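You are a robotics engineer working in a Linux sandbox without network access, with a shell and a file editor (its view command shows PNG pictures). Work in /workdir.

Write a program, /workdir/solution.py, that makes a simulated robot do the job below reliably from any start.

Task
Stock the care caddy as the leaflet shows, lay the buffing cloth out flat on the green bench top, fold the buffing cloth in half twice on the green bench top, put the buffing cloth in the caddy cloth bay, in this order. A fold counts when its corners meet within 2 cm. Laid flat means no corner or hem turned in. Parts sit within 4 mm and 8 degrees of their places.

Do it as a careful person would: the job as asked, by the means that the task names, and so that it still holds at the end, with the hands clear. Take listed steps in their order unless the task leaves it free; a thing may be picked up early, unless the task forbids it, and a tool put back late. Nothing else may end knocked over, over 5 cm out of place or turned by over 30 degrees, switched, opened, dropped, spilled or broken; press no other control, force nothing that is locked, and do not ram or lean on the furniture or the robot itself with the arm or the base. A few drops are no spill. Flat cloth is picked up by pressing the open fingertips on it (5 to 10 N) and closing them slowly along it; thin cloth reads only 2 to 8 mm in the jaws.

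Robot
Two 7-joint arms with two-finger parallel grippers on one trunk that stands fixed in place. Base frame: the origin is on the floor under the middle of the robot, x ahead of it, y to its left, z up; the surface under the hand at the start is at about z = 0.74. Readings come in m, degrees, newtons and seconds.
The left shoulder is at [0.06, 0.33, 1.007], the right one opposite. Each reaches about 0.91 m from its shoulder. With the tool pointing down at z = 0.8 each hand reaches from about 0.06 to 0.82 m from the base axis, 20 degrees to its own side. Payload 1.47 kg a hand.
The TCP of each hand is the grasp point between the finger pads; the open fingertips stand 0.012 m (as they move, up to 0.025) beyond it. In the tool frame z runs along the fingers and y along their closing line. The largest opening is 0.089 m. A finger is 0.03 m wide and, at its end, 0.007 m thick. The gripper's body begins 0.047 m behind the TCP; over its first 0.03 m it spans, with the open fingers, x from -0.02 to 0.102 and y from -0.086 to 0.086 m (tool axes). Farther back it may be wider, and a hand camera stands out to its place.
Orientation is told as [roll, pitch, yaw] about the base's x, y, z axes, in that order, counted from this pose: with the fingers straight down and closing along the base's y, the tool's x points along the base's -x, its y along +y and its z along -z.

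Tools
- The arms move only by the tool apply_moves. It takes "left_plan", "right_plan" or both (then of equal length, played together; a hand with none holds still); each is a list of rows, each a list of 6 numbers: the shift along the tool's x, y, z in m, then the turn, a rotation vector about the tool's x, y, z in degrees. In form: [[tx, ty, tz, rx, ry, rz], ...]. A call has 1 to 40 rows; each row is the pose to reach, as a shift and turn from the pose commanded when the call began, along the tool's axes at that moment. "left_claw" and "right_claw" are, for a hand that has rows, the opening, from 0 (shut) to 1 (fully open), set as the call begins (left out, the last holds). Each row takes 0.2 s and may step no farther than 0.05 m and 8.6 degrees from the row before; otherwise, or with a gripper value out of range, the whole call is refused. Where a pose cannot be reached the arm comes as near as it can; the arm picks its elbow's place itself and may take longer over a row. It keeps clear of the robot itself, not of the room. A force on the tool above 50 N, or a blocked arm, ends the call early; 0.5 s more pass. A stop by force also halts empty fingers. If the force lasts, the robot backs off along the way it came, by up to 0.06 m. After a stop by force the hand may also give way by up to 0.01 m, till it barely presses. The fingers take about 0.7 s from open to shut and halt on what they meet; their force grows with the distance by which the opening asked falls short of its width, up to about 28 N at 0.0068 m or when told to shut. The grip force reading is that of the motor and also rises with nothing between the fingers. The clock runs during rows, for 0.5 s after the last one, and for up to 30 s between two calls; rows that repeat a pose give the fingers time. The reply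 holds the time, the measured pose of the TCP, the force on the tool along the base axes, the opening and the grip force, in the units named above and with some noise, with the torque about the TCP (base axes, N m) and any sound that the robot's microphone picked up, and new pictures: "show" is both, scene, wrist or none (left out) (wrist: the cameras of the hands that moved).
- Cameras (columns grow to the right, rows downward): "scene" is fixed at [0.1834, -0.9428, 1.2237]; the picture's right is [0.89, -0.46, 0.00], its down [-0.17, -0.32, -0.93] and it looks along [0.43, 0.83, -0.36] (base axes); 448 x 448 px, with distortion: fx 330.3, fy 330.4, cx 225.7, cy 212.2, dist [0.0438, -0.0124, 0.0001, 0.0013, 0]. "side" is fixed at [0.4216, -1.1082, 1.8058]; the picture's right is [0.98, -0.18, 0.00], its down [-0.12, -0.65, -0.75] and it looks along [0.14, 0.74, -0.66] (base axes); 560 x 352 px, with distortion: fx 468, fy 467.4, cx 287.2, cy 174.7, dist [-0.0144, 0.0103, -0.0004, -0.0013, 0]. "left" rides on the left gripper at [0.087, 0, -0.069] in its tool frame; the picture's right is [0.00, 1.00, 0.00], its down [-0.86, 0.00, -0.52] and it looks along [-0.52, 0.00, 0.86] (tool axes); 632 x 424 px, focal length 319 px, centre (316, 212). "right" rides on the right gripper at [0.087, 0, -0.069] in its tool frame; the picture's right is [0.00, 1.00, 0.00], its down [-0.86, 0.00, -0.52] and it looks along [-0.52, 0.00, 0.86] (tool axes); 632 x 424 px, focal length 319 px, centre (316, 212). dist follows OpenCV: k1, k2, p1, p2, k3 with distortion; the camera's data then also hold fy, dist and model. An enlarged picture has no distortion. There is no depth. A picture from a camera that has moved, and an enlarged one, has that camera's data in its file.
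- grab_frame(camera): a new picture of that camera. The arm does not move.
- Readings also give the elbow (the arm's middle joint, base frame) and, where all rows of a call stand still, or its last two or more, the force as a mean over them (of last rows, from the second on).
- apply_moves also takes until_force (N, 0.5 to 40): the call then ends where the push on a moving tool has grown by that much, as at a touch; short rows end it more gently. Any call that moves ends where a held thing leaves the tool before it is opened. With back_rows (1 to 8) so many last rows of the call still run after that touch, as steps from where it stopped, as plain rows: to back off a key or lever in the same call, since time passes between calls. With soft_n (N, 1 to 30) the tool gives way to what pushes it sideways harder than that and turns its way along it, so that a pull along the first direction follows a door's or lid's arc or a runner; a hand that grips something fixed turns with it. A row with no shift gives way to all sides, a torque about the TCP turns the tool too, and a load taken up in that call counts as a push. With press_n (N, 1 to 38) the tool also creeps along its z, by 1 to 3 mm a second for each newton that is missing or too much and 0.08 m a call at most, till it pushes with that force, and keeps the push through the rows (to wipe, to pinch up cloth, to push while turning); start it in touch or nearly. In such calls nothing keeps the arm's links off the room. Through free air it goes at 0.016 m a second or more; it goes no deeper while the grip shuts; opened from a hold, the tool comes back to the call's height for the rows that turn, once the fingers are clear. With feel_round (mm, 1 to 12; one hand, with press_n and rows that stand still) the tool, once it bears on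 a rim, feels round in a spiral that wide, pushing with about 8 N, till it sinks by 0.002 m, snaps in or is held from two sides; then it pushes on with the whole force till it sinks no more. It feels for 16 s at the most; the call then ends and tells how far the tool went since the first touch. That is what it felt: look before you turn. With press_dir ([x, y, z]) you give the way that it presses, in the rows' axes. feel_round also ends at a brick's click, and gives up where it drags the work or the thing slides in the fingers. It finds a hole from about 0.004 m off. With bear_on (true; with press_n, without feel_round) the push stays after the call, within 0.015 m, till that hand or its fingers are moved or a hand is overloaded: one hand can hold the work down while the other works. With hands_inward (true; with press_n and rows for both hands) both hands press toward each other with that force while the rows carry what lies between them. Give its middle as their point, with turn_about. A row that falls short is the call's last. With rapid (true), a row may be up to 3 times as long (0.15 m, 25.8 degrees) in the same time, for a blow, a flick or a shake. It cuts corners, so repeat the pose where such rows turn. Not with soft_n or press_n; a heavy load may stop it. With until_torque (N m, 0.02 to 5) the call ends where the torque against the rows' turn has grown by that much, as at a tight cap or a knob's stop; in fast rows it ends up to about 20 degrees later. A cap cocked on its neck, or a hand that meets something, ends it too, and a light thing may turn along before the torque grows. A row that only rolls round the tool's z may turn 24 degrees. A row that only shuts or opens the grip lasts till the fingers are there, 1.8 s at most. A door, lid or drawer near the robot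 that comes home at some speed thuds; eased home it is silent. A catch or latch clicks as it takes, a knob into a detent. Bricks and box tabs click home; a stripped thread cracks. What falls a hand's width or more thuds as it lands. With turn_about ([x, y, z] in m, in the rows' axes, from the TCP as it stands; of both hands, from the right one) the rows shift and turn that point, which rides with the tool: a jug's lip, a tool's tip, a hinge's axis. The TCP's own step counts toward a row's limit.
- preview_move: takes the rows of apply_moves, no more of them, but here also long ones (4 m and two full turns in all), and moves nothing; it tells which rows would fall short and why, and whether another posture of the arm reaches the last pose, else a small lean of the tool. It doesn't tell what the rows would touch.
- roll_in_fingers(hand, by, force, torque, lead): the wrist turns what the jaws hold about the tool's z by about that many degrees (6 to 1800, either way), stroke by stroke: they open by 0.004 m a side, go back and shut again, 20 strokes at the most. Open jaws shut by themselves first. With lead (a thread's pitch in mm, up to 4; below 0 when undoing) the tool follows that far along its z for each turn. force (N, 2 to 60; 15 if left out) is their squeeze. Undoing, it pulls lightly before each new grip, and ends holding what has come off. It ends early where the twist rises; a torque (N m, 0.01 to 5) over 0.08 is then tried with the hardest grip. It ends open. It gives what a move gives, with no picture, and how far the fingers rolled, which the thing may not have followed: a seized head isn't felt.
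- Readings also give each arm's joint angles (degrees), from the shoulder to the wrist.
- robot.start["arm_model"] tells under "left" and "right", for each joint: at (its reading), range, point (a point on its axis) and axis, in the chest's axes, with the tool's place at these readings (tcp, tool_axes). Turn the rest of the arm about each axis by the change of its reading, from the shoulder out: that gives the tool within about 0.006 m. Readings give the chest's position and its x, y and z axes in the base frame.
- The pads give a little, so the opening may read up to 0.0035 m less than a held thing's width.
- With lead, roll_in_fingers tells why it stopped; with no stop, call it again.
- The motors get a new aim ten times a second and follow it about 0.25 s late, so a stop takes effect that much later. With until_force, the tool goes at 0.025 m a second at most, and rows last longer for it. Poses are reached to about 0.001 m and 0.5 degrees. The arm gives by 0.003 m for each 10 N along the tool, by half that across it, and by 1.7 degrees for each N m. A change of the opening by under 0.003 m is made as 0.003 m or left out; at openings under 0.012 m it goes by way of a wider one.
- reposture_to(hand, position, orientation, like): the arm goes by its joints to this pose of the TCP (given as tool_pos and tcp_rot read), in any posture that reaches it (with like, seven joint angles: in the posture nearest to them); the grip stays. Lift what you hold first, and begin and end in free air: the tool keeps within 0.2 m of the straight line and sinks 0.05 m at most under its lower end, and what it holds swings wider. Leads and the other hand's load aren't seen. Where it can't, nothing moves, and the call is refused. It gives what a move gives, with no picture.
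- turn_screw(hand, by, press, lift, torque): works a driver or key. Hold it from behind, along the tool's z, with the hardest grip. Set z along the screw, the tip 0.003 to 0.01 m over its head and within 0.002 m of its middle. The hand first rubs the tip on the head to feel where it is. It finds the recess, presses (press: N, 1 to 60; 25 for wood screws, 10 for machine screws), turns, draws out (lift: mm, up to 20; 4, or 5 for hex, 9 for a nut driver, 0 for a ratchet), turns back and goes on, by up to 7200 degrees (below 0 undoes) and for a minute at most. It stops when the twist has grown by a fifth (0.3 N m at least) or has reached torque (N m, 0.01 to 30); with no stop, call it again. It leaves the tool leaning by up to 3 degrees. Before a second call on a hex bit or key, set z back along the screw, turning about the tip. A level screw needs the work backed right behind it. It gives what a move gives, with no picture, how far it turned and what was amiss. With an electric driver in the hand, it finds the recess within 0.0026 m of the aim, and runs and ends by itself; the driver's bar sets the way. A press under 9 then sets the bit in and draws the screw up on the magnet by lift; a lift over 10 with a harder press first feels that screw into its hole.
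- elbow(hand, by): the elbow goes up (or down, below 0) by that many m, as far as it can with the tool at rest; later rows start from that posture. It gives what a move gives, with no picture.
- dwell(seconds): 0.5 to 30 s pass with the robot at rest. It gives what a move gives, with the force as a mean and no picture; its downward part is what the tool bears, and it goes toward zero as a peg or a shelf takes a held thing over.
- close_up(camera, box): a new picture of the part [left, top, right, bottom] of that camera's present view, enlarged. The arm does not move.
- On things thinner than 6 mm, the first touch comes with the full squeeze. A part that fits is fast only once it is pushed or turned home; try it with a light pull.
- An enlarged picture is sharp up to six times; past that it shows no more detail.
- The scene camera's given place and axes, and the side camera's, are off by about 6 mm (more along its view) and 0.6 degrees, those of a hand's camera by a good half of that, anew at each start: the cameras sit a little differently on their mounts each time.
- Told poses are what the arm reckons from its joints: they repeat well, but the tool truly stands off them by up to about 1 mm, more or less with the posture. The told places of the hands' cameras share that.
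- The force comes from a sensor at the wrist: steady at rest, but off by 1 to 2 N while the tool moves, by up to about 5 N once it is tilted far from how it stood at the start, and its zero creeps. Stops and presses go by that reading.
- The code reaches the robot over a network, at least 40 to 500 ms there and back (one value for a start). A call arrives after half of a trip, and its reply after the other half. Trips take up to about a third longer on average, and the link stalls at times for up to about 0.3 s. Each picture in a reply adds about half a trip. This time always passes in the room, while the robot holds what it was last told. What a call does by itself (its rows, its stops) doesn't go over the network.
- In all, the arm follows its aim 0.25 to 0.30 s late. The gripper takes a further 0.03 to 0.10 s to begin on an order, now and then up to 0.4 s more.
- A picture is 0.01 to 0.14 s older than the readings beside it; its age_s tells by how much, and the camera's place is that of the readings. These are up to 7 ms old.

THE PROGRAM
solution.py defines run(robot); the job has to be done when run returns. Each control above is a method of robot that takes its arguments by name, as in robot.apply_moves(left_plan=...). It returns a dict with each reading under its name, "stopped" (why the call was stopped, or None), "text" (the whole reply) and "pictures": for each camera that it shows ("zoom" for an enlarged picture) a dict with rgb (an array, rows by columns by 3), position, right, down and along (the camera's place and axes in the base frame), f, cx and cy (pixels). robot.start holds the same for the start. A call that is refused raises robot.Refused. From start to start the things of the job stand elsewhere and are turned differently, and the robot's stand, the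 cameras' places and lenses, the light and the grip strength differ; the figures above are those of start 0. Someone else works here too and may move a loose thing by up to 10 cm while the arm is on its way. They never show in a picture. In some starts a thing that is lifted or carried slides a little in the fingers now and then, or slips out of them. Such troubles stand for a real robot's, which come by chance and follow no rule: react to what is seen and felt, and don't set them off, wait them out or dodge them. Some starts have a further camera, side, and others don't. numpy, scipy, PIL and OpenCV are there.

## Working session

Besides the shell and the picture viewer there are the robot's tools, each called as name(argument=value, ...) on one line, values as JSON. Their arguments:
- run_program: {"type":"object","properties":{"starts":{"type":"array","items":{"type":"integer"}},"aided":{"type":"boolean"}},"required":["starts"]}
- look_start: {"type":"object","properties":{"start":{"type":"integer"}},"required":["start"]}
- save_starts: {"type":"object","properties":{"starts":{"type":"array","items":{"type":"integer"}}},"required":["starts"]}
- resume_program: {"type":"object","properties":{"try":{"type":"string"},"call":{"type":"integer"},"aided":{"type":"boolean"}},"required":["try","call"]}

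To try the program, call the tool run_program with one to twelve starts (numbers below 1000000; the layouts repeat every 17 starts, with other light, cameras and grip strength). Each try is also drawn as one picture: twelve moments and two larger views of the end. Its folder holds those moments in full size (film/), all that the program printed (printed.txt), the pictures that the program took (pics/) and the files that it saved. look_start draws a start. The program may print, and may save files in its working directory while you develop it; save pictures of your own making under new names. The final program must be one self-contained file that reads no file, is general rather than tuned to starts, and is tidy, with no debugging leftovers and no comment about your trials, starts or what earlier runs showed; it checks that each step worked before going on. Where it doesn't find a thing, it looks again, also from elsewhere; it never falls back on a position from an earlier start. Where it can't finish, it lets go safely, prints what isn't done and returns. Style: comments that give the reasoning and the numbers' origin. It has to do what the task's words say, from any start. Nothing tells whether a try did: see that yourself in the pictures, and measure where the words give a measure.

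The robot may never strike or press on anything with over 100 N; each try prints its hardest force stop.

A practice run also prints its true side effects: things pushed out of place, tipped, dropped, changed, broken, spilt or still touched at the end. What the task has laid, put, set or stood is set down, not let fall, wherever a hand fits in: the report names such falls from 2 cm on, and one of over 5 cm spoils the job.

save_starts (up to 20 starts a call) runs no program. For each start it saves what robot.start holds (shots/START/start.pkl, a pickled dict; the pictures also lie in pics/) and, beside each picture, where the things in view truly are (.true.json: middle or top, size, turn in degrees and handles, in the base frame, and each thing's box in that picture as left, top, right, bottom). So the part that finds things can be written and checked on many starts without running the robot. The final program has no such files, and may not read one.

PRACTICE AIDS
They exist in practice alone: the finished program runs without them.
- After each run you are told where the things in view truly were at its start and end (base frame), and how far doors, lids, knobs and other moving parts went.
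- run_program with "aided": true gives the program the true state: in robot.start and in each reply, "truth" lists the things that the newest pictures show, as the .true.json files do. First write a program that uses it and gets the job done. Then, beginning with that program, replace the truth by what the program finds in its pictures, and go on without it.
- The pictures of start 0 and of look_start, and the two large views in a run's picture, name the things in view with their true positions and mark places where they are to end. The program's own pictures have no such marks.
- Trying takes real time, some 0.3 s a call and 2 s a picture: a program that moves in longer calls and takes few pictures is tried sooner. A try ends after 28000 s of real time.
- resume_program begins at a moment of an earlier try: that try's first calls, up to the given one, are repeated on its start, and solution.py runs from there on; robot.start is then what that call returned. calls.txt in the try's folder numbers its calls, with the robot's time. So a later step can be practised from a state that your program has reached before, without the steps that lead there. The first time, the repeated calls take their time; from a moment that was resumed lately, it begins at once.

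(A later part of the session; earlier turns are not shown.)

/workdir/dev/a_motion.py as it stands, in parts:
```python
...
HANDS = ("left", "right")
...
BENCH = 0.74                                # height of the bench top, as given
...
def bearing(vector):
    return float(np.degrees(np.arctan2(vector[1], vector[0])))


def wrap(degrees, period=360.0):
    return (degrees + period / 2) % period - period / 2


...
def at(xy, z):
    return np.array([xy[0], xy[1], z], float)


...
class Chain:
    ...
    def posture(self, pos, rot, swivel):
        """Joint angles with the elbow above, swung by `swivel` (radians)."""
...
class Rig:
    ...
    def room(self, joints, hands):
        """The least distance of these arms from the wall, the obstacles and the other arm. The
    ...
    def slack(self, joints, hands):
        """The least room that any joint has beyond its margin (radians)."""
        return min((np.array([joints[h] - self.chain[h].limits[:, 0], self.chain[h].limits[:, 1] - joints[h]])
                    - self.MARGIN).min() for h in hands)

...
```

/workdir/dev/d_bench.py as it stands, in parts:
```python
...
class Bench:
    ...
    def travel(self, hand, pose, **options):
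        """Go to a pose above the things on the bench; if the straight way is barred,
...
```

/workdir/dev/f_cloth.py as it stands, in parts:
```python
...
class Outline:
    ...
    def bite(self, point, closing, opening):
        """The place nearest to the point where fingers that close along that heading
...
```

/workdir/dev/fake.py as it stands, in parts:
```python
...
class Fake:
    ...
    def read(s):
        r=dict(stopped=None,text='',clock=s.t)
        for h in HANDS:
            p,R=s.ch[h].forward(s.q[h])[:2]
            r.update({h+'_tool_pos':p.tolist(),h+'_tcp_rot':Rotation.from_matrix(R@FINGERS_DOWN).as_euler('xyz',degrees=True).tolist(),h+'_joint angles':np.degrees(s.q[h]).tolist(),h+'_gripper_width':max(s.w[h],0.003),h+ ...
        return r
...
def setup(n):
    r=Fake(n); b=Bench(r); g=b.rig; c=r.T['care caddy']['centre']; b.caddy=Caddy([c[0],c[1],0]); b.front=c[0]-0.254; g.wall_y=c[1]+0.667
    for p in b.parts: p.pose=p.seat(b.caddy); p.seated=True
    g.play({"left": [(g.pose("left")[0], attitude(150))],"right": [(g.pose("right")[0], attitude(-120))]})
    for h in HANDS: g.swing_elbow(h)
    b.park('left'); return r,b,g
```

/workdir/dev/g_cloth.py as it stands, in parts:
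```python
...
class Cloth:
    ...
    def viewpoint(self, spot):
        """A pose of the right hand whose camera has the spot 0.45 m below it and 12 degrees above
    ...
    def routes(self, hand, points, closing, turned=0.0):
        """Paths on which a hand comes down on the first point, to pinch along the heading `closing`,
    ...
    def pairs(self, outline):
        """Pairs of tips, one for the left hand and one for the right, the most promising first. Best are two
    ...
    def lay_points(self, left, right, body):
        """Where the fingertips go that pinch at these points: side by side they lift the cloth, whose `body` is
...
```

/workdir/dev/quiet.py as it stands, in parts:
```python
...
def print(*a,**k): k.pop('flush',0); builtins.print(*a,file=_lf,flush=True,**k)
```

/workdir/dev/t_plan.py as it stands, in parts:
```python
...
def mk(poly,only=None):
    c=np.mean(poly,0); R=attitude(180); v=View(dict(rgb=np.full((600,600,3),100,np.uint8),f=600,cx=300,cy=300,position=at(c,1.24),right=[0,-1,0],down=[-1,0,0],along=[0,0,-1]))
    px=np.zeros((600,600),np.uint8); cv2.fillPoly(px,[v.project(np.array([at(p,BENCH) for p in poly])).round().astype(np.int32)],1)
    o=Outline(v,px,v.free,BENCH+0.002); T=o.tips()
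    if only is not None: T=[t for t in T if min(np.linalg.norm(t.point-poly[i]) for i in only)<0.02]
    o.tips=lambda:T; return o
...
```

```bash
cd /workdir; cat dev/f_cloth.py dev/d_bench.py
```

```text
# ---------------------------------------------------------------------------
# The cloth as seen from above
# ---------------------------------------------------------------------------
SIDE = 0.29         # the cloth is a square of this side


def cross2(a, b):
    return a[..., 0] * b[..., 1] - a[..., 1] * b[..., 0]


class Tip:
    """A point that sticks out of the outline. `inward` halves its angle, and
    `merit` is near 1 for one of the cloth's own corners that lies flat and alone."""

    def __init__(self, point, inward, angle, merit):
        self.point, self.inward, self.angle, self.merit = point, inward, angle, merit


class Outline:
    """The cloth's outline on the level z: `points` run round it 1 mm apart, counter-clockwise."""

    CELL = 0.001

    def __init__(self, view, pixels, mask, z):
        self.view, self.pixels, self.z = view, pixels, z
        self.sight = cv2.erode(mask, np.ones((5, 5)), borderValue=0)
        rim = max(cv2.findContours(pixels, cv2.RETR_EXTERNAL, cv2.CHAIN_APPROX_NONE)[0], key=len)[:, 0]
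        self.whole = view.sample(self.sight, rim).min() > 0.5
        points = ndimage.gaussian_filter1d(view.onto(rim, z)[:, :2], 1.0, axis=0, mode="wrap")
        self.area = cross2(points, np.roll(points, -1, 0)).sum() / 2
        points, self.area = points[::1 if self.area > 0 else -1], abs(self.area)
        closed = np.vstack([points, points[:1]])
        run = np.r_[0, np.cumsum(np.linalg.norm(np.diff(closed, axis=0), axis=1))]
        steps = np.arange(0, run[-1], self.CELL)
        self.points = np.stack([np.interp(steps, run, closed[:, i]) for i in (0, 1)], 1)
        self.middle = at((self.points.min(0) + self.points.max(0)) / 2, z)
        moments = cv2.moments(self.points.astype(np.float32) * 1000)
        self.centre = np.array([moments["m10"] / moments["m00"] / 1000, moments["m01"] / moments["m00"] / 1000, z])

    @staticmethod
    def paint(view, mask):
        """The cloth's pixels, or None. Its rounded edges shine pale, so the
        orange is grown by a little into whatever is redder than green."""
        red, green = view.smooth[..., 0], view.smooth[..., 1]
        orange = (view.hue > 14) & (view.hue < 40) & (view.saturation > 0.52) & (mask > 0.5)
        orange = cv2.morphologyEx(orange.astype(np.uint8), cv2.MORPH_OPEN, np.ones((3, 3)))
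        reach = 2 * int(view.f / 110) + 1
        pixels = cv2.dilate(orange, np.ones((reach, reach))) & (red > 1.1 * green) & (mask > 0.5)
        count, labels, stats, _ = cv2.connectedComponentsWithStats(pixels)
        if count < 2 or stats[1:, cv2.CC_STAT_AREA].max() < (view.f / 15) ** 2:
            return None
        return ndimage.binary_fill_holes(labels == 1 + np.argmax(stats[1:, cv2.CC_STAT_AREA])).astype(np.uint8)

    def covers(self, points):
        return self.view.sample(self.pixels.astype(np.float32), self.view.project(points))

    def bite(self, point, closing, opening):
        """The place nearest to the point where fingers that close along that heading
        both stand 7 mm on the cloth, with most of their width over it; or None."""
        along, across = (opening / 2 + 0.007) * heading(closing), heading(closing + 90)
        probes = np.array([a * along + b * across for a, b in
                           ((1, 0.005), (1, -0.005), (-1, 0.005), (-1, -0.005), (0, 0.012), (0, -0.012))])
        places = at(point, self.z) + level_grid((-0.06, -0.06), (0.06, 0.06), 0.0015, 0).reshape(-1, 3)
        places = places[self.covers(places[:, None] + probes).min(1) > 0.5]
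        return places[np.argmin(np.linalg.norm(places - point, axis=1))] if len(places) else None

    def creased(self, point, radius=0.018):
        """The share of the cloth round this point that is a hem or crease lying over other cloth. There
        the brightness changes by over 3 % in a millimetre; on smooth cloth by half that at most."""
        patch = self.view.project(point + level_grid((-radius,) * 2, (radius,) * 2, 0.0005, 0))
        bright = cv2.GaussianBlur(self.view.sample(self.view.log, patch)[..., :2].mean(2), (0, 0), 1.4)
        inner = cv2.erode(self.view.sample(self.pixels, patch), cv2.getStructuringElement(cv2.MORPH_ELLIPSE, (13, 13)))
        return ((np.hypot(*np.gradient(bright)) > 0.015) * inner).sum() / max(inner.sum(), 400)

    def tips(self):
        """Every bulge of the outline. An own corner has straight hems that meet sharply at a
        right angle, and no crease close by; where a fold ends, the outline is rounded."""
        points, count = self.points, len(self.points)
        back, ahead = np.roll(points, 9, 0) - points, np.roll(points, -9, 0) - points
        angles = np.degrees(np.arctan2(cross2(ahead, back), (ahead * back).sum(1))) % 360
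        sharpest = (angles == ndimage.minimum_filter1d(angles, 17, mode="wrap")) & (angles < 152)
        tips = []
        clear = self.view.sample(self.sight, self.view.project(np.c_[points, np.full(count, self.z)])) > 0.99
        for i in np.flatnonzero(sharpest & ndimage.minimum_filter1d(clear, 21, mode="wrap")):
            ways, feet, bends = [], [], []
            for sense in (1, -1):
                hem = points[(i + sense * np.arange(3, 20)) % count]
                _, spread, axes = np.linalg.svd(hem - hem.mean(0))
                ways.append(axes[0] * np.sign(axes[0] @ (hem[-1] - hem[0])))
                feet.append(hem.mean(0))
                bends.append(spread[1] / np.sqrt(len(hem)))
            angle = np.degrees(np.arctan2(cross2(*ways), ways[0] @ ways[1])) % 360
            inward = at(turn(UP, np.radians(angle / 2))[:2, :2] @ ways[0], 0)
            meet = feet[0] + ways[0] * cross2(feet[1] - feet[0], ways[1]) / max(cross2(*ways), 0.2)
            blunt = np.linalg.norm(points - meet, axis=1).min()
            creased = self.creased(at(points[i], self.z) + 0.018 * inward)
            merit = np.exp(-((angle - 90) / 25) ** 2 - (max(blunt - 0.0012, 0) / 0.0015) ** 2
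                           - (max(bends) / 0.0008) ** 2 - (creased / 0.15) ** 2)
            tip = Tip(at(meet if blunt < 0.003 else points[i], self.z), inward, angle, merit)
            tip.info = blunt, max(bends), creased
            tips.append(tip)
        return tips

    def quadrangle(self):
        """The four corners of the quadrangle that follows the outline best, in its
        order, and how far from it the outline strays at most."""
        hull = cv2.convexHull(self.points.astype(np.float32))
        corners = cv2.boxPoints(cv2.minAreaRect(hull)).astype(float)
        corners = corners[::1 if cross2(corners[1] - corners[0], corners[2] - corners[1]) > 0 else -1]
        for _ in range(3):
            ways = np.array([unit(b - a) for a, b in zip(corners, np.roll(corners, -1, 0))])
            nearest = np.argmin(np.abs(cross2(ways, self.points[:, None] - corners)), 1)
            if np.bincount(nearest, minlength=4).min() < 20:
                return np.c_[corners, np.full(4, self.z)], 1.0
            lines = [cv2.fitLine(self.points[nearest == k].astype(np.float32) * 1000, cv2.DIST_HUBER, 0, 0.01, 0.01)[:, 0]
                     for k in range(4)]
            corners = np.array([a[2:] + a[:2] * cross2(b[2:] - a[2:], b[:2]) / cross2(a[:2], b[:2])
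                                for a, b in zip(np.roll(lines, 1, 0), lines)], float) / 1000
        ways = np.array([unit(b - a) for a, b in zip(corners, np.roll(corners, -1, 0))])
        stray = np.abs(cross2(ways, self.points[:, None] - corners)).min(1).max()
        missing = np.linalg.norm(self.points[:, None] - corners, axis=2).min(0).max()
        return np.c_[corners, np.full(4, self.z)], max(stray, missing)


# ---------------------------------------------------------------------------
# What is known of the room, and getting about in it
# ---------------------------------------------------------------------------
HOVER = 0.90        # TCP height at which the fingertips clear the tallest bottle by 0.02 m


class Bench:
    """Looks round, keeps track of the things, and takes the hands from place to place."""

    def __init__(self, robot):
        self.rig = Rig(robot)
        self.steps = leaflet_steps()
        self.parts = sum(self.steps, [])
        self.caddy = self.leaflet = self.front = self.heap = None
        self.views = [hand_view(self.rig, hand, robot.start) for hand in HANDS]
        self.map_room()

    # -- the room ---------------------------------------------------------------
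    def map_room(self):
        """The bench's edges, the leaflet and the caddy, from the pictures so far."""
        front, left = green_edges(self.views)
        self.front = self.front if front is None else front
        if left is not None:
            self.rig.wall_y = left - 0.012      # the edge is good to that much
        self.leaflet = Leaflet.find(self.views)
        self.rig.obstacles = [] if self.leaflet is None else Leaflet.blocks(self.leaflet)
        self.caddy = self.caddy or Caddy.find(self.views)

    def look_round(self):
        """Get the arms ready, find the caddy and measure the cameras' mounts on it."""
        rig = self.rig
        # The hands start with joint 7 near its end, where the elbows would swing out.
        rig.play({"left": [(rig.pose("left")[0], attitude(150))],
                  "right": [(rig.pose("right")[0], attitude(-120))]})
        for hand in HANDS:
            rig.swing_elbow(hand)
        if rig.wall_y is None:
            self.views.append(self.look_from("left", [(rig.pose("left")[0], attitude(90))]))
            self.map_room()
        self.park("left")
        for spot in ((0.55, -0.15), (0.55, 0.1), (0.5, -0.4)):
            if self.caddy is None:
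                self.views.append(self.overview("right", spot, 0.42))
                self.map_room()
        if self.caddy is None:
            raise Failed("the caddy is not to be seen")
        self.calibrate()
        self.views.append(self.overview("right", self.caddy.point((-0.10, 0.06), BENCH), 0.42))
        self.map_room()
        for part in self.parts:
            best = 0.0
            for view in self.views[::-1]:
                pose, value = part.find(view, self.mask(view, part), self.floor()) if best < 0.6 else (None, 0)
                if pose is not None and value > best:
                    part.pose, best = pose, value

    def calibrate(self):
        """Pockets leave 1 mm of play and the camera's place is told to 3.5 mm only.
        Seen from three sides, the caddy's edges give both its pose and that error."""
        centre = self.caddy.point((0, -0.08), HOVER + 0.01)
        azimuth = bearing(centre - self.rig.chain["right"].shoulder)
        views = [self.look_from("right", [self.leant("right", centre - back * heading(yaw), attitude(yaw))
                                          for back in (0.0, 0.03, -0.03, 0.06)])
                 for yaw in azimuth + np.array([290, 180, 70])]
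        self.caddy = Caddy.find(views, self.caddy.pose[:2])
        if self.caddy is None:
            raise Failed("the caddy is not to be seen")
        self.caddy.fit(views)
        self.rig.mount["right"] = self.caddy.fit(views, mount=np.zeros(6))
        self.views[HANDS.index("right")].seat(self.rig.mount["right"])
        self.views += views

    # -- getting about ----------------------------------------------------------
    def leant(self, hand, pos, rot):
        """The pose, with the fingers leant outward (or, close by, inward) as
        far as the arm's reach needs; or None."""
        outward = at(pos - self.rig.chain[hand].shoulder, 0)
        for lean in np.radians([0, 10, 20, 30]) * np.sign(np.linalg.norm(outward) - 0.45):
            pose = pos, turn(np.cross(unit(outward), UP), lean) @ rot
            if self.rig.fits(hand, [pose]):
                return pose
        return None

    def travel(self, hand, pose, **options):
        """Go to a pose above the things on the bench; if the straight way is barred,
        by way of a point where the arm and the wrist are in the middle of their ranges."""
        rig, shoulder = self.rig, self.rig.chain[hand].shoulder
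        pos, rot = rig.pose(hand)
        if pos[2] < HOVER - 0.05:
            path = {hand: [self.leant(hand, at(pos, HOVER), rot) or (at(pos, HOVER), rot)]}
            rig.prepare(path)
            rig.play(path)
        rig.swing_elbow(hand, tolerance=25 if hand == "right" else 60)
        start = rig.pose(hand)

        def via(end, height):
            azimuth = bearing(end[0] - shoulder)
            point = at(shoulder + 0.42 * heading(azimuth), max(end[0][2], height))
            point[1] = min(point[1], (rig.wall_y or 1) - 0.2)
            return point, attitude(azimuth + 180)

        paths = [[pose]] + [[via(end, height) for end in ends] + [pose]
                            for height in (0.98, 1.12) for ends in ([pose], [start], [start, pose])]
        path = next((path for path in paths if rig.prepare({hand: path})), [pose])
        reply = rig.play({hand: path}, **options)
        if reply["stopped"] or np.linalg.norm(rig.pose(hand)[0] - pose[0]) > 0.01:
            raise Failed(f"the {hand} hand did not get to {np.round(pose[0], 3)}")

    def park(self, hand):
        """Out of the other hand's way and sight."""
        y = min(0.48, (self.rig.wall_y or 0.45) - 0.11) if hand == "left" else -0.3
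        pos = np.array([0.38, y, 1.0])
        if np.linalg.norm(self.rig.pose(hand)[0] - pos) > 0.02:
            self.travel(hand, (pos, attitude(180)), grip=0.03)

    def look_from(self, hand, poses):
        """A picture from the first of these poses that the arm can take."""
        for pose in poses:
            if pose is not None and self.rig.fits(hand, [pose]):
                self.travel(hand, pose, hold=1)
                return hand_view(self.rig, hand)
        raise Failed(f"the {hand} hand cannot get its camera there")

    def overview(self, hand, spot, height, yaws=(180, 150, 210, 120, 240), lean=18):
        """A picture from `height` above the bench, nearly straight down on the spot."""
        poses = []
        for back in (0.0, 0.05, 0.1, 0.15):
            for yaw in yaws:
                rot = attitude(yaw, lean, yaw + 180)
                eye = at(spot, BENCH + height) - (back, 0, 0)
                poses.append((eye - rot @ CAMERA_AT, rot))
        return self.look_from(hand, poses)

    # -- the things -------------------------------------------------------------
    def floor(self, near=None, radius=0.0):
        """Points 4 mm apart where a loose part can be: on the bench, on the caddy or in its bay."""
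        points = level_grid(*REACHED, 0.004, BENCH).reshape(-1, 3)
        if near is not None:
            points = points[np.linalg.norm(points[:, :2] - near[:2], axis=1) < radius]
        # The bench goes on 0.02 m in front of its green top.
        keep = ((points[:, 0] > (self.front or 0) - 0.015) & (points[:, 1] < (self.rig.wall_y or 1))
                & (np.abs(points[:, 1] - self.caddy.pose[1] - 0.1) < 0.5))
        for block in self.rig.obstacles:
            keep &= block.distance(points) > 0.006
        points[:, 2] = self.caddy.height(points)
        return points[keep]

    def mask(self, view, but=None):
        """The picture without the leaflet, and without the parts that stand in front of `but`."""
        def away(part):
            return np.inf if part is None or part.pose is None else np.linalg.norm((part.pose[0] - view.pos)[:2])

        bodies = [block.points() for block in self.rig.obstacles]
        if but is not None and but.shape.main == "grey" and self.front is not None:
            # The room's floor, seen past the bench's front, is grey too.
            bodies.append(level_grid((self.front - 0.62, -1), (self.front, 1), 0.04, BENCH).reshape(-1, 3))
        for part in self.parts:
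            if away(part) < away(but):
                bodies += part.shape.bodies(*part.pose)
        return view.without(bodies, margin=2)

    def note_parts(self, view, parts, fallen=False):
        """Update these parts' poses from a picture; gives those that it shows."""
        shown = []
        for part in parts:
            mask, found = self.mask(view, part), (None, 0)
            if part.pose is not None:
                middle = part.block().centre
                found = part.find(view, mask, self.floor(middle, 0.012), not part.upright())
            if found[0] is None:
                found = max((part.find(view, mask, self.floor(), f) for f in {False, fallen}), key=lambda r: r[1])
            if found[0] is not None:
                part.pose, part.sure = found
                shown.append(part)
        return shown

    def hunt(self, part, last=None):
        """Look for a part, standing or fallen, from one place after another."""
        last = last if part.pose is None else part.pose[0]
        part.pose = None
        spots = [self.caddy.point(xy, BENCH) for xy in ((-0.15, -0.08), (-0.1, 0.25), (0.05, -0.15))]
        for yaws in ((180, 150, 210), (100, 120, 80), (270, 250, 290)):
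            for spot in ([] if last is None else [last + 0.09 * heading(yaws[0] + 180)]) + spots:
                try:
                    view = self.overview("right", spot, 0.34, yaws, lean=8)
                except Failed:
                    continue
                self.note_parts(view, [p for p in self.parts if p is not part and not p.seated])
                if self.note_parts(view, [part], fallen=True):
                    return
        raise Failed(f"the {part.name} is not to be seen")

    def clearance(self, points, poses, but=None):
        """The least distance of these points, taken to each of the poses, from the
        other things. The caddy and the bench count 0.01 m more: nothing there tips over."""
        points = np.vstack([pos + points @ rot.T for pos, rot in poses])
        blocks = self.rig.obstacles + [p.block() for p in self.parts if p is not but and p.pose is not None]
        firm = min(self.caddy.distance(points).min(), points[:, 2].min() - BENCH)
        return min([block.distance(points).min() for block in blocks] + [firm + 0.01 * (firm > 0.001)])

    def free_spots(self, part):
        """A few places on the green top, near the part, that are well clear of everything else."""
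        points = level_grid((self.front + 0.05, self.caddy.pose[1] - 0.2),
                            (self.caddy.pose[0] + 0.05, self.caddy.pose[1] + 0.35), 0.02, BENCH).reshape(-1, 3)
        blocks = self.rig.obstacles + [p.block() for p in self.parts if p is not part and p.pose is not None]
        room = np.min([block.distance(points) for block in blocks + [self.caddy]], 0)
        merit = np.minimum(room, 0.07) - 0.1 * np.linalg.norm(points - part.pose[0], axis=1)
        spots = []
        for point in points[np.argsort(-merit)]:
            if len(spots) < 4 and all(np.linalg.norm(point - spot) > 0.05 for spot in spots):
                spots.append(point)
        return spots

    def recheck_caddy(self, view):
        """Fit the caddy's pose afresh to a close picture. False, with the caddy
        found anew, if it is not where it was."""
        filled, mask = [p.key for p in self.parts if p.seated], self.mask(view)
        fresh = Caddy(self.caddy.pose)
        fresh.fit([view], [mask], filled)
        if fresh.misfit > 0.6:
            fresh = Caddy.find([view], self.caddy.pose[:2]) or fresh
            fresh.fit([view], [mask], filled)
        moved = np.linalg.norm((fresh.pose - self.caddy.pose) * (1, 1, 0.1))
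        self.misfit = fresh.misfit
        if fresh.misfit < 0.6:
            self.caddy = fresh
            for part in self.parts:
                part.pose = part.seat(fresh) if part.seated else part.pose
        return moved < 0.004 or fresh.misfit > 0.6

    def shows_seated(self, view, part):
        """Whether the part's edges above the rim are where they are when it stands in its pocket."""
        seat, mask = part.seat(self.caddy), self.mask(view, part)
        pose, agreed = part.refine(view, mask, seat, 0.004, part.depth + 0.001)
        likeness = part.shape.likeness(view, pose[0][None], pose[1], mask, part.depth + 0.001)[0]
        print('     seat',part.key,(pose[0]-seat[0])*1e3,round(agreed,2),round(likeness,2))
        return agreed > 0.4 and likeness > 0.2 and np.linalg.norm(pose[0] - seat[0]) < 0.0025
```

```bash
cd /workdir; for f in dbg.py quiet.py r1.py c1.py x2.py ld.py story.py show.py fake.py t_plan.py mkres.py res.py; do echo "#### $f"; cat dev/$f; done
```

```text
#### dbg.py


# ======================= DEBUG =======================
import time,pickle,traceback
np.set_printoptions(precision=1,suppress=True,linewidth=170)
_Rig=Rig
class Rig(_Rig):
    def __init__(s,robot):
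        super().__init__(robot); s.truth={}; s.t0=time.time(); s.n=0; s.note(robot.start); s.tag=''; s.log=[]
    def note(s,r):
        for t in r.get('truth') or []: s.truth[t['name']]=t
    def call(s,name,**a):
        try: r=super().call(name,**a)
        except s.robot.Refused as e: print('   REFUSED',name,e,a.get('hand'),a.get('like'),np.degrees(s.joints()[a.get('hand','left')])); raise
        s.note(r); s.n+=1
        if 'other arm' in r['text']: print('   ARMS',round(s.room(s.joints(),[]),3),[np.degrees(q).round().tolist() for q in s.joints().values()])
        for l in r['text'].split('\n'):
            if not l.startswith(('left_','right_','clock','chest','stops so far','taken','left joints allow','right joints allow')) and 'times; it has' not in l and 'as much as was asked' not in l and l.strip(): s.log.append(f'{s.n} {l}'); QUIET and any(q in l for q in QUIET) or print('   !',s.n,l[:160])
        return r
    def say(s,tag,h):
        r=s.now
        print(f"#{s.n} {tag} t={r['clock']} rt={time.time()-s.t0:.0f} {h[0]} p={r[h+'_tool_pos']} F={r[h+'_wrist_force']} w={r[h+'_gripper_width']} g={r[h+'_finger_force']} sw={np.degrees(Chain.swivel(s.chain[h].forward(s.joints()[h])[2])):.0f}",flush=True)
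    def cloth(s):
        t=s.truth['buffing cloth']; print('  cloth',t['own_corners'],t['lies_open'],t['top_z']); return np.array(t['own_corners'])
    def play(s,paths,**k):
        try: return super().play(paths,**k)
        except Failed:
            J=s.joints(); rows=s.rows({h:s.pose(h) for h in paths},paths,0.04,10.)
            for ps in zip(*rows.values()):
                J2=dict(J,**{h:s.chain[h].solve(J[h],*p) for h,p in zip(rows,ps)}); bad=any(q is None for q in J2.values())
                if bad or s.slack(J2,rows)<0 or s.room(J2,rows)<0.008:
                    print('   WHY',list(rows),[(p[0]*1000).round() for p in ps],[np.degrees(q).round() for q in J.values()],None if bad else (round(s.slack(J2,rows),2),round(s.room(J2,rows),3))); break
                J=J2
            raise
QUIET=[]
_hand_view=hand_view
def hand_view(rig,hand,reply=None):
    reply=reply or rig.call('grab_frame',camera=hand)
    v=_hand_view(rig,hand,reply); v.n=rig.n
    import sys
    pickle.dump(dict(pic=reply['pictures'].get('zoom') or reply['pictures'][hand],hand=hand,mount=rig.mount[hand],light=v.light,read={k:x for k,x in rig.now.items() if k not in('pictures','text')},truth=dict(rig.truth),who=sys._getframe(1).f_code.co_name),open(f'p{rig.n:03d}{hand[0]}.pkl','wb'))
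    return v
#### quiet.py
# all prints go to a file, not to the reply
import builtins
_lf=open('log.txt','w')
def print(*a,**k): k.pop('flush',0); builtins.print(*a,file=_lf,flush=True,**k)
#### r1.py
def _tr(s,g):
    t=s.rig.truth.get(g.part.name)
    if not t: return ''
    f,a=g.part_at(*s.rig.pose('right')); return (np.array(t['centre'])-f-a[:,2]*g.part.shape.height/2)@s.rig.pose('right')[1]*1e3,t['tilt']
def _d0(s,L):
    g=L['grasp']; print(f"#{s.rig.n} {g.part.key} up={g.part.upright()} yaw{g.yaw} p{g.pitch} sure={g.part.sure:.2f} low",(L['pose'][0]-g.part.pose[0])@L['rot']*1e3,round(L['agreed'],2),L['stopped'] or '')
def _d(s,L):
    g=L['grasp']; print(f"     held w={s.rig.opening('right')} dy={s.dy*1e3:.1f}",L['values']*[1e3,57.3],'match %.2f still %.2f'%(L['match'],L['still']),'true',*_tr(s,g))
def _d2(s,L):
    g=L['grasp']; f=g.part_at(*s.rig.pose('right'))[0]; print('     in:',L['miss'][:2]*1e3,(f-L['seat'])*1e3,'misfit',round(s.bench.misfit,2),'t',s.rig.now['clock'])
Stocker.debug=_d; Stocker.debug2=_d2; Stocker.debug0=_d0
def run(robot):
    b=Bench(robot)
    try:
        b.look_round(); print('cad',b.caddy.pose*[1e3,1e3,57.3],round(b.caddy.misfit,2),[p.key for p in b.parts if p.pose is None])
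        Stocker(b).stock()
    except Exception: print(traceback.format_exc()[-600:])
    print('rt',round(time.time()-b.rig.t0),b.rig.now['clock'],[p.key for p in b.parts if not p.seated])
#### c1.py
VAR={}
def _snap(s,tag):
    g=s.rig; cam='side' if 'side' in g.robot.start['pictures'] or getattr(g,'hasside',False) else 'scene'
    if not hasattr(g,'sv'): g.sv=View(g.robot.start['pictures'].get(cam) or g.call('grab_frame',camera=cam)['pictures'][cam])
    hs=list(s.holding) or None
    c=np.mean([s.fingertip(h) for h in hs],0) if hs else s.spot.copy(); c=(c+at(s.middle,(c[2]+BENCH)/2))/2
    u=g.sv.project(c); r=g.sv.f*0.22/np.linalg.norm(c-g.sv.pos); H,W=g.sv.rgb.shape[:2]
    u=np.clip(u,[1.5*r,r],[W-1.5*r,H-r])
    p=g.call('close_up',camera=cam,box=[int(u[0]-1.5*r),int(u[1]-r),int(u[0]+1.5*r),int(u[1]+r)])['pictures']['zoom']
    pickle.dump(dict(pic=p,truth=dict(g.truth)),open(f'x{g.n:03d}_{tag}.pkl','wb'))
def _cd(s,tag,hands,*a):
    r=s.rig.now; f=lambda v:np.round(np.array(v)*1e3).astype(int).tolist()
    print(f"#{s.rig.n} t={r['clock']:.0f} {tag}",*[f"{h[0]}{f(s.fingertip(h))} yaw{bearing(-s.rig.pose(h)[1][:,0])%360:.0f} ln{np.degrees(np.arccos(-s.rig.pose(h)[1][2,2])):.0f} sw{np.degrees(Chain.swivel(s.rig.chain[h].forward(s.rig.joints()[h])[2])):.0f} F{r[h+'_wrist_force']} w{r[h+'_gripper_width']*1e3:.1f}" for h in hands],*[f(x) for x in a])
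    if tag in SNAP: _snap(s,tag)
    if tag in WRIST and s.open>0.4:
        for h in hands:
            p=s.rig.call('close_up',camera=h,box=[226,170,406,350])['pictures']['zoom']; pickle.dump(dict(pic=p),open(f'w{s.rig.n:03d}_{tag}_{h[0]}.pkl','wb'))
    if tag=='sides':
        t=s.rig.truth.get('buffing cloth')
        s.open=1 if getattr(s,'folding',0) else a[2]**2/SIDE**2
        if t: print('    truth',f(t['own_corners']),t['lies_open'],t['top_z'])
SNAP=(); WRIST=('laid','open')
Cloth.debug=_cd; Cloth.variant=lambda s,k,d:VAR.get(k,d)
def run(robot):
    b=Bench(robot); g=b.rig
    try:
        b.look_round(); print('cad',b.caddy.pose*[1e3,1e3,57.3],round(b.caddy.misfit,2),[p.key for p in b.parts if p.pose is None],b.front,g.wall_y)
        st=Stocker(b)
        for p in b.parts:
            for _ in range(3):
                if not p.seated and (p.pose is None or p.pose[0][1]>b.caddy.pose[1]+0.12): st.stow(p)
        k=int(abs(robot.start['left_tool_pos'][0])*1e4); VAR.update(fold=(0,45,90,0)[k%4],bay=45+45*(k//2%2),rounds=6)
        if k%2: VAR['shares']=((1,1),(0,1),(0,0))
        print('CLOTH',g.n,VAR)
        c=Cloth(b); o=c.lay_flat(); print('FLAT',g.n); c.folding=1
        c.first_fold(o); o=c.look(BENCH+0.005); c.flat_corners(o); print('FOLD1',g.n)
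        c.second_fold(o); o=c.look(BENCH+0.008); c.flat_corners(o); print('FOLD2',g.n)
        c.put_away(o); o=c.look(BENCH+0.014,True); c.flat_corners(o)
    except Exception: print(traceback.format_exc()[-900:])
    print('rt',round(time.time()-g.t0),g.now['clock'],[p.key for p in b.parts if not p.seated])
#### x2.py
SNAP=()
def wrist(g,tag):
    for h in HANDS:
        p=g.call('close_up',camera=h,box=[196,170,436,330])['pictures']['zoom']; pickle.dump(dict(pic=p),open(f'x{g.n:03d}_{tag}_{h[0]}.pkl','wb'))
def cycle(c,far,bite,insets,release):
    g=c.rig; o=c.look(); c.flat_corners(o); T=np.array(g.truth['buffing cloth']['own_corners']); order=np.argsort(T[:,0]); P=sorted(T[order[2:] if far else order[:2]],key=lambda p:-p[1]); body=T.mean(0)
    grips={}
    for i,h in enumerate(HANDS):
        along=unit(at(P[1-i]-P[i],0)); across=np.cross(UP,along)*np.sign(cross2(along,body-P[i])); grips[h]=at(P[i]+0.014*along+insets[i]*across,BENCH),bearing(across)
    l,r=grips['left'][0],grips['right'][0]; points,turned=c.lay_points(l,r,body,np.linalg.norm(r-l)-0.005)
    paths,joints=c.plan({h:c.route(h,points[h],grips[h][1],turned) for h in HANDS})
    c.pinch(paths,joints,bite); wrist(g,'shut')
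    c.let_go=lambda:None; c.stretch_and_lay(paths); del c.let_go
    wrist(g,'laid'); release(c); wrist(g,'open'); c.let_go()
def plain(c): c.rig.grip(HANDS,0.035,rows=2)
def run(robot):
    b=resumed(robot); g=b.rig; c=Cloth(b); c.middle[0]+=0.01
    try:
        cycle(c,False,0.03,(0.022,0.010),plain)
        o=c.look(); c.flat_corners(o)
    except Exception: print(traceback.format_exc()[-900:])
#### ld.py
import sys,pickle,glob,json,time
exec(''.join(open(f'/workdir/dev/{n}.py').read() for n in ('a_motion','b_view','c_find')))
np.set_printoptions(precision=2,suppress=True,linewidth=170)
class FakeRobot: pass
def shot(s):
    d=pickle.load(open(f'/workdir/shots/{s}/start.pkl','rb')); T={}
    for f in glob.glob(f'/workdir/shots/{s}/pics/*.true.json'):
        for t in json.load(open(f))['things']: T[t['name']]=t
    r=FakeRobot(); r.start=d; g=Rig(r)
    return g,[hand_view(g,h,d) for h in HANDS],T
def load(f):
    d=pickle.load(open(f,'rb')); v=View(d['pic'],d['mount'],d['light']); h=d['hand']; r=d['read']
    rot=Rotation.from_euler('xyz',r[h+'_tcp_rot'],degrees=True).as_matrix()@FINGERS_DOWN; pos=np.array(r[h+'_tool_pos'])
    v.free=v.without([pos+box_points(b,0.02)@rot.T for b in hand_boxes(r[h+'_gripper_width'])[:10]],margin=4 if d['mount'].any() else 14)
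    v.tool=pos,rot; v.d=d
    return v
def montage(ims,cols,name='v/a.png',size=(500,336)):
    ims=[cv2.resize(i,size,interpolation=cv2.INTER_AREA) for i in ims]
    while len(ims)%cols: ims.append(ims[0]*0)
    cv2.imwrite(name,np.vstack([np.hstack(ims[k:k+cols]) for k in range(0,len(ims),cols)]))
exec(open('/workdir/dev/f_cloth.py').read())
def outline_of(v,z=BENCH+0.002):
    m=v.free.copy(); T=v.d['truth'].get('care caddy')
    cube=np.indices((2,2,2)).reshape(3,-1).T*2-1
    if T and v.d['truth']['buffing cloth']['centre'][1]>T['centre'][1]+0.15: m=v.without([np.array(T['centre'])+cube*[0.1,0.166,0.017]])
    p=Outline.paint(v,m); return None if p is None else Outline(v,p,m,z)
def draw_outline(v,o,truth=None,size=500,span=0.42,c=None,marks=()):
    c=o.middle if c is None else c; k=size/span
    G=np.stack(np.meshgrid(c[0]+(size/2-np.arange(size))/k,c[1]+(size/2-np.arange(size))/k,indexing='ij'),-1); G=np.dstack([G,np.full((size,size),c[2])])
    im=np.ascontiguousarray(v.sample(v.rgb,v.project(G))[:,:,::-1]); P=lambda p:(int(round(size/2-(p[1]-c[1])*k)),int(round(size/2-(p[0]-c[0])*k)))
    if o is not None:
        for p in o.points[::4]: cv2.circle(im,P(p),0,(255,255,255),-1)
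        for t in o.tips():
            cv2.line(im,P(t.point),P(t.point-0.012*t.inward),(0,0,255),1); cv2.putText(im,'%.2f'%t.merit if t.merit>0.02 else '',P(t.point-0.022*t.inward+(0,0.012,0)),0,0.42,(0,255,255),1)
    for i,p in enumerate(truth if truth is not None else []):
        q=v.onto(v.project(np.array(p)),c[2]); cv2.circle(im,P(q),5,(255,0,0),1); cv2.putText(im,str(i),(P(q)[0]+5,P(q)[1]+14),0,0.45,(255,0,0),1)
    for p in marks: cv2.drawMarker(im,P(p),(255,0,255),cv2.MARKER_CROSS,10,2)
    return im
#### story.py
# story.py RUN_startS [from [to]]: top views and side snapshots in order
exec(open('/workdir/dev/ld.py').read())
import os
ims=[]; N=330
for spec in sys.argv[1:]:
    run,*r=spec.split(':'); lo=int(r[0]) if r and r[0] else 0; hi=int(r[1]) if len(r)>1 else 9999
    run=run.replace('/','_start')
    fs=sorted(glob.glob(f'runs/{run}/p*r.pkl')+glob.glob(f'runs/{run}/x*.pkl'),key=lambda f:int(os.path.basename(f)[1:4]))
    for f in fs:
        b=os.path.basename(f); n=int(b[1:4])
        if not lo<=n<=hi: continue
        if b[0]=='x':
            im=pickle.load(open(f,'rb'))['pic']['rgb'][:,:,::-1]; h,w=im.shape[:2]; im=np.ascontiguousarray(im[:,max(w-h,0)//2:max(w-h,0)//2+h])
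        else:
            d=pickle.load(open(f,'rb'))
            if d['who'] not in ('look','enlarged') or d['pic']['f']<345: continue
            v=load(f); o=outline_of(v)
            if o is None: continue
            im=draw_outline(v,o,d['truth'].get('buffing cloth',{}).get('own_corners'),size=N,span=max(0.25,np.ptp(o.points,axis=0).max()+0.07))
        im=cv2.resize(im,(N,N),interpolation=cv2.INTER_AREA); cv2.putText(im,run.split('start')[1]+' '+b[1:-4],(4,16),0,0.5,(255,255,255),2); ims.append(im)
montage(ims,min(6,len(ims)),size=(N,N)); print(len(ims))
#### show.py
import sys,cv2,pickle,numpy as np,glob,os
run=sorted(glob.glob(f'runs/{sys.argv[1]}*'))[-1]; names=sys.argv[2:]
cols=3
if names and names[0].isdigit() and len(names[0])==1: cols=int(names[0]); names=names[1:]
fs=[]
for n in names or ['*']: fs+=sorted(glob.glob(f'{run}/{n}.pkl'))
ims=[]
for f in fs:
    d=pickle.load(open(f,'rb'))
    if not isinstance(d,dict) or 'pic' not in d: continue
    im=d['pic']['rgb'][:,:,::-1]; k=min(500/im.shape[1],336/im.shape[0]); im=cv2.resize(im,None,fx=k,fy=k,interpolation=cv2.INTER_AREA)
    c=np.zeros((336,500,3),np.uint8); c[:im.shape[0],:im.shape[1]]=im[:336,:500]
    cv2.putText(c,os.path.basename(f)[:-4],(5,18),0,0.6,(0,0,255),2); ims.append(c)
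while len(ims)%cols: ims.append(ims[0]*0)
cv2.imwrite('v/a.png',np.vstack([np.hstack(ims[k:k+cols]) for k in range(0,len(ims),cols)]))
#### fake.py
# kinematic stand-in for the robot, for trying plans offline
import sys,pickle,glob,json,time
exec(''.join(open(f).read() for f in sorted(glob.glob('/workdir/dev/[a-h]_*.py'))))
np.set_printoptions(precision=3,suppress=True,linewidth=170)
class Fake:
    def __init__(s,n):
        s.start=pickle.load(open(f'/workdir/shots/{n}/start.pkl','rb')); s.T={}
        for f in glob.glob(f'/workdir/shots/{n}/pics/*.true.json'):
            for t in json.load(open(f))['things']: s.T[t['name']]=t
        s.ch={h:Chain(s.start['arm_model'][h],np.array(s.start['chest position'])) for h in HANDS}
        s.q={h:np.radians(s.start[h+'_joint angles']) for h in HANDS}; s.w={h:0.089 for h in HANDS}; s.t=0; s.rep=0
    def read(s):
        r=dict(stopped=None,text='',clock=s.t)
        for h in HANDS:
            p,R=s.ch[h].forward(s.q[h])[:2]
            r.update({h+'_tool_pos':p.tolist(),h+'_tcp_rot':Rotation.from_matrix(R@FINGERS_DOWN).as_euler('xyz',degrees=True).tolist(),h+'_joint angles':np.degrees(s.q[h]).tolist(),h+'_gripper_width':max(s.w[h],0.003),h+'_wrist_force':[0,0,0]})
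        return r
    def apply_moves(s,**k):
        for h in HANDS:
            if h+'_plan' in k:
                p,R=s.ch[h].forward(s.q[h])[:2]; rows=k[h+'_plan']
                if k.get('until_force')==3.5: rows=rows[:3]
                for row in rows:
                    q=s.ch[h].solve(s.q[h],p+R@row[:3],R@Rotation.from_rotvec(row[3:],degrees=True).as_matrix(),rounds=20); s.q[h]=s.q[h] if q is None else q
                if h+'_claw' in k: s.w[h]=k[h+'_claw']*0.089
        s.t+=0.2*len(rows)+0.7
        return s.read()
    def reposture_to(s,hand,position,orientation,like):
        s.q[hand]=np.radians(like); s.t+=2; s.rep+=1; return s.read()
def setup(n):
    r=Fake(n); b=Bench(r); g=b.rig; c=r.T['care caddy']['centre']; b.caddy=Caddy([c[0],c[1],0]); b.front=c[0]-0.254; g.wall_y=c[1]+0.667
    for p in b.parts: p.pose=p.seat(b.caddy); p.seated=True
    g.play({"left": [(g.pose("left")[0], attitude(150))],"right": [(g.pose("right")[0], attitude(-120))]})
    for h in HANDS: g.swing_elbow(h)
    b.park('left'); return r,b,g
#### t_plan.py
exec(open('/workdir/dev/fake.py').read())
Cloth.variant=lambda s,k,d:d
def dbg(s,tag,hands,*a):
    if tag=='chose': print(' ',a[-1],end='')
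    if tag=='stretched': print(' span%.2f'%(s.rig.pose('left')[0][1]-s.rig.pose('right')[0][1]),end='')
    if tag=='shut': print('  ',*[f"{h[0]}:yaw{bearing(-s.rig.pose(h)[1][:,0])%360:.0f} ln{np.degrees(np.arccos(-s.rig.pose(h)[1][2,2])):.0f} sw{np.degrees(Chain.swivel(s.rig.chain[h].forward(s.rig.joints()[h])[2])):.0f}" for h in hands],end='')
Cloth.debug=dbg
def mk(poly,only=None):
    c=np.mean(poly,0); R=attitude(180); v=View(dict(rgb=np.full((600,600,3),100,np.uint8),f=600,cx=300,cy=300,position=at(c,1.24),right=[0,-1,0],down=[-1,0,0],along=[0,0,-1]))
    px=np.zeros((600,600),np.uint8); cv2.fillPoly(px,[v.project(np.array([at(p,BENCH) for p in poly])).round().astype(np.int32)],1)
    o=Outline(v,px,v.free,BENCH+0.002); T=o.tips()
    if only is not None: T=[t for t in T if min(np.linalg.norm(t.point-poly[i]) for i in only)<0.02]
    o.tips=lambda:T; return o
for n in map(int,sys.argv[1:]):
    r,b,g=setup(n); c=Cloth(b); print('\nstart',n,round(c.front,3),round(c.right,3),end='')
    def look():
        b.park('left'); P=c.viewpoint(c.spot); b.travel('right',P); print(' view',(P[0]+P[1]@CAMERA_AT-c.spot)[:2].round(2),end='')
    def step(name,f):
        t=time.time(); t1=r.t; k=r.rep; print('\n ',name,end='')
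        try: look(); x=f()
        except Failed as e: print(' FAILED',e,end=''); c.holding=[]
        else: print(' ->',x,end='')
        print(f' cpu{time.time()-t:.1f} sim{r.t-t1:.0f} rep{r.rep-k}',end='')
    h=at(r.T['buffing cloth']['centre'],BENCH); m=c.middle; S=SIDE/2
    H=[h+(0.03,0.12,0),h+(-0.06,0.02,0),h+(-0.02,-0.1,0),h+(0.06,-0.02,0)]
    step('heap',lambda:c.lay_out(mk(H)))
    step('trail',lambda:c.trail(mk(H)))
    C=[m+(-S,S,0),m+(-S,-S,0),m+(S,-S,0),m+(S,S,0)]
    for nm,only in (('near',(0,1)),('far',(2,3)),('left',(0,3)),('right',(1,2))): step(nm,lambda:c.lay_out(mk(C,only)))
    step('fold1',lambda:c.first_fold(mk(C)))
    step('fold2',lambda:c.second_fold(mk([m+(0,S,0),m+(0,-S,0),C[2],C[3]])))
    step('bay',lambda:c.put_away(mk([m,m+(0,-S,0),C[2],m+(S,0,0)])))
#### mkres.py
# mkres.py RUN_startS -> dev/res.py : a bench as that run knew it
exec(open('/workdir/dev/ld.py').read())
run=sys.argv[1].replace('/','_start'); n=int(run.split('start')[1])
d=pickle.load(open(sorted(glob.glob(f'runs/{run}/p*r.pkl'))[-1],'rb')); c=d['truth']['care caddy']
g,vs,T=shot(n%17); lf=Leaflet.find(vs); c0=T['care caddy']['centre']
open('/workdir/dev/res.py','w').write(f'''
def resumed(robot):
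    b=Bench.__new__(Bench); g=b.rig=Rig(robot); b.steps=leaflet_steps(); b.parts=sum(b.steps,[])
    b.caddy=Caddy([{c['centre'][0]},{c['centre'][1]},np.radians({c['yaw']+90})]); b.front={c0[0]-0.254}; g.wall_y={c0[1]+0.667}
    b.leaflet=np.array({lf.tolist()}); g.obstacles=Leaflet.blocks(b.leaflet); g.mount['right']=np.array({d['mount'].tolist()}); g.hasside=True
    g.call('dwell',seconds=0.5)
    for p in b.parts: p.pose=p.seat(b.caddy); p.seated=True
    return b
''')
#### res.py

def resumed(robot):
    b=Bench.__new__(Bench); g=b.rig=Rig(robot); b.steps=leaflet_steps(); b.parts=sum(b.steps,[])
    b.caddy=Caddy([0.532,-0.202,np.radians(0.0)]); b.front=0.278; g.wall_y=0.465
    b.leaflet=np.array([0.7620000000000003, -0.11999999999999966, 0.2469395102393196]); g.obstacles=Leaflet.blocks(b.leaflet); g.mount['right']=np.array([-9.477333023514853e-05, -0.0016132158416914016, -0.000836461987193268, -0.002320226472291761, -0.003717767805925259, -0.0022833022332713663]); g.hasside=True
    g.call('dwell',seconds=0.5)
    for p in b.parts: p.pose=p.seat(b.caddy); p.seated=True
    return b
```

```bash
cd /workdir; cat > dev/t_heap.py <<'EOF'
src=open('/workdir/dev/t_plan.py').read().split('for n in map')[0]; exec(src)
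for n in map(int,sys.argv[1:]):
    r,b,g=setup(n); c=Cloth(b); print('\nstart',n,round(c.front,3),round(c.right,3),g.wall_y)
    P=c.viewpoint(c.spot); b.travel('right',P)
    h=at(r.T['buffing cloth']['centre'],BENCH); print(h, r.T['buffing cloth'])
    H=[h+(0.03,0.12,0),h+(-0.06,0.02,0),h+(-0.02,-0.1,0),h+(0.06,-0.02,0)]
    o=mk(H)
    for a,bb in c.pairs(o):
        line=bearing(bb.point-a.point); print(a.point,bb.point,line)
        L,R=(o.bite(t.point,line,0.04) for t in (a,bb)); print(L,R)
        pts=c.lay_points(at(L,BENCH),at(R,BENCH),o.centre); print(pts)
        rt={hh:c.routes(hh,pts[hh],line,wrap(-90-line)) for hh in HANDS}; print({k:len(v) for k,v in rt.items()})
        for rl in rt['left']:
            for rr in rt['right']:
                for i in range(len(rl)):
                    J={hh:g.chain[hh].posture(*p[i],g.SWIVELS[hh][0]) for hh,p in (('left',rl),('right',rr))}
                    print(i,round(g.room(J,HANDS),3),round(g.slack(J,HANDS),2),end=' | ')
                print()
EOF
python3 dev/t_heap.py 0 12
```

```text
start 0 0.278 -0.036 0.465
[0.529 0.203 0.74 ] {'name': 'buffing cloth', 'centre': [0.529, 0.203, 0.759], 'corners': [[0.504, 0.115, 0.767], [0.559, 0.11, 0.771], [0.586, 0.296, 0.751], [0.521, 0.337, 0.741]], 'top_z': 0.801, 'own_corners': [[0.486, 0.209, 0.741], [0.553, 0.142, 0.741], [0.571, 0.149, 0.801], [0.549, 0.329, 0.742]], 'lies_open': 0.25, 'box': [256, 152, 434, 241]}
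[0.559 0.322 0.742] [0.51  0.103 0.742] -102.7963724560417
[0.55  0.286 0.742] [0.517 0.138 0.742]
{'left': [array([0.55 , 0.286, 0.74 ]), array([0.489, 0.256, 0.86 ]), array([0.29 , 0.163, 1.035]), array([0.548, 0.163, 0.765]), array([0.598, 0.163, 0.745])], 'right': [array([0.517, 0.138, 0.74 ]), array([0.456, 0.107, 0.86 ]), array([0.29 , 0.016, 1.035]), array([0.548, 0.016, 0.765]), array([0.598, 0.016, 0.745])]}
{'left': 1, 'right': 1}
0 -0.03 0.92 | 1 -0.037 0.88 | 2 -0.026 0.72 | 3 -0.041 0.1 | 4 -0.014 0.97 | 5 -0.017 1.04 | 

start 12 0.278 0.164 0.665
[0.554 0.369 0.74 ] {'name': 'buffing cloth', 'centre': [0.554, 0.369, 0.765], 'corners': [[0.51, 0.441, 0.744], [0.552, 0.272, 0.742], [0.614, 0.296, 0.772], [0.58, 0.487, 0.763]], 'top_z': 0.807, 'own_corners': [[0.506, 0.347, 0.741], [0.6, 0.295, 0.741], [0.508, 0.337, 0.797], [0.563, 0.488, 0.741]], 'lies_open': 0.19, 'box': [200, 115, 385, 210]}
[0.584 0.488 0.742] [0.535 0.269 0.742] -102.79637245604162
[0.575 0.452 0.742] [0.542 0.304 0.742]
{'left': [array([0.575, 0.452, 0.74 ]), array([0.508, 0.43 , 0.86 ]), array([0.29 , 0.363, 1.035]), array([0.548, 0.363, 0.765]), array([0.598, 0.363, 0.745])], 'right': [array([0.542, 0.304, 0.74 ]), array([0.475, 0.281, 0.86 ]), array([0.29 , 0.216, 1.035]), array([0.548, 0.216, 0.765]), array([0.598, 0.216, 0.745])]}
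{'left': 1, 'right': 0}
```

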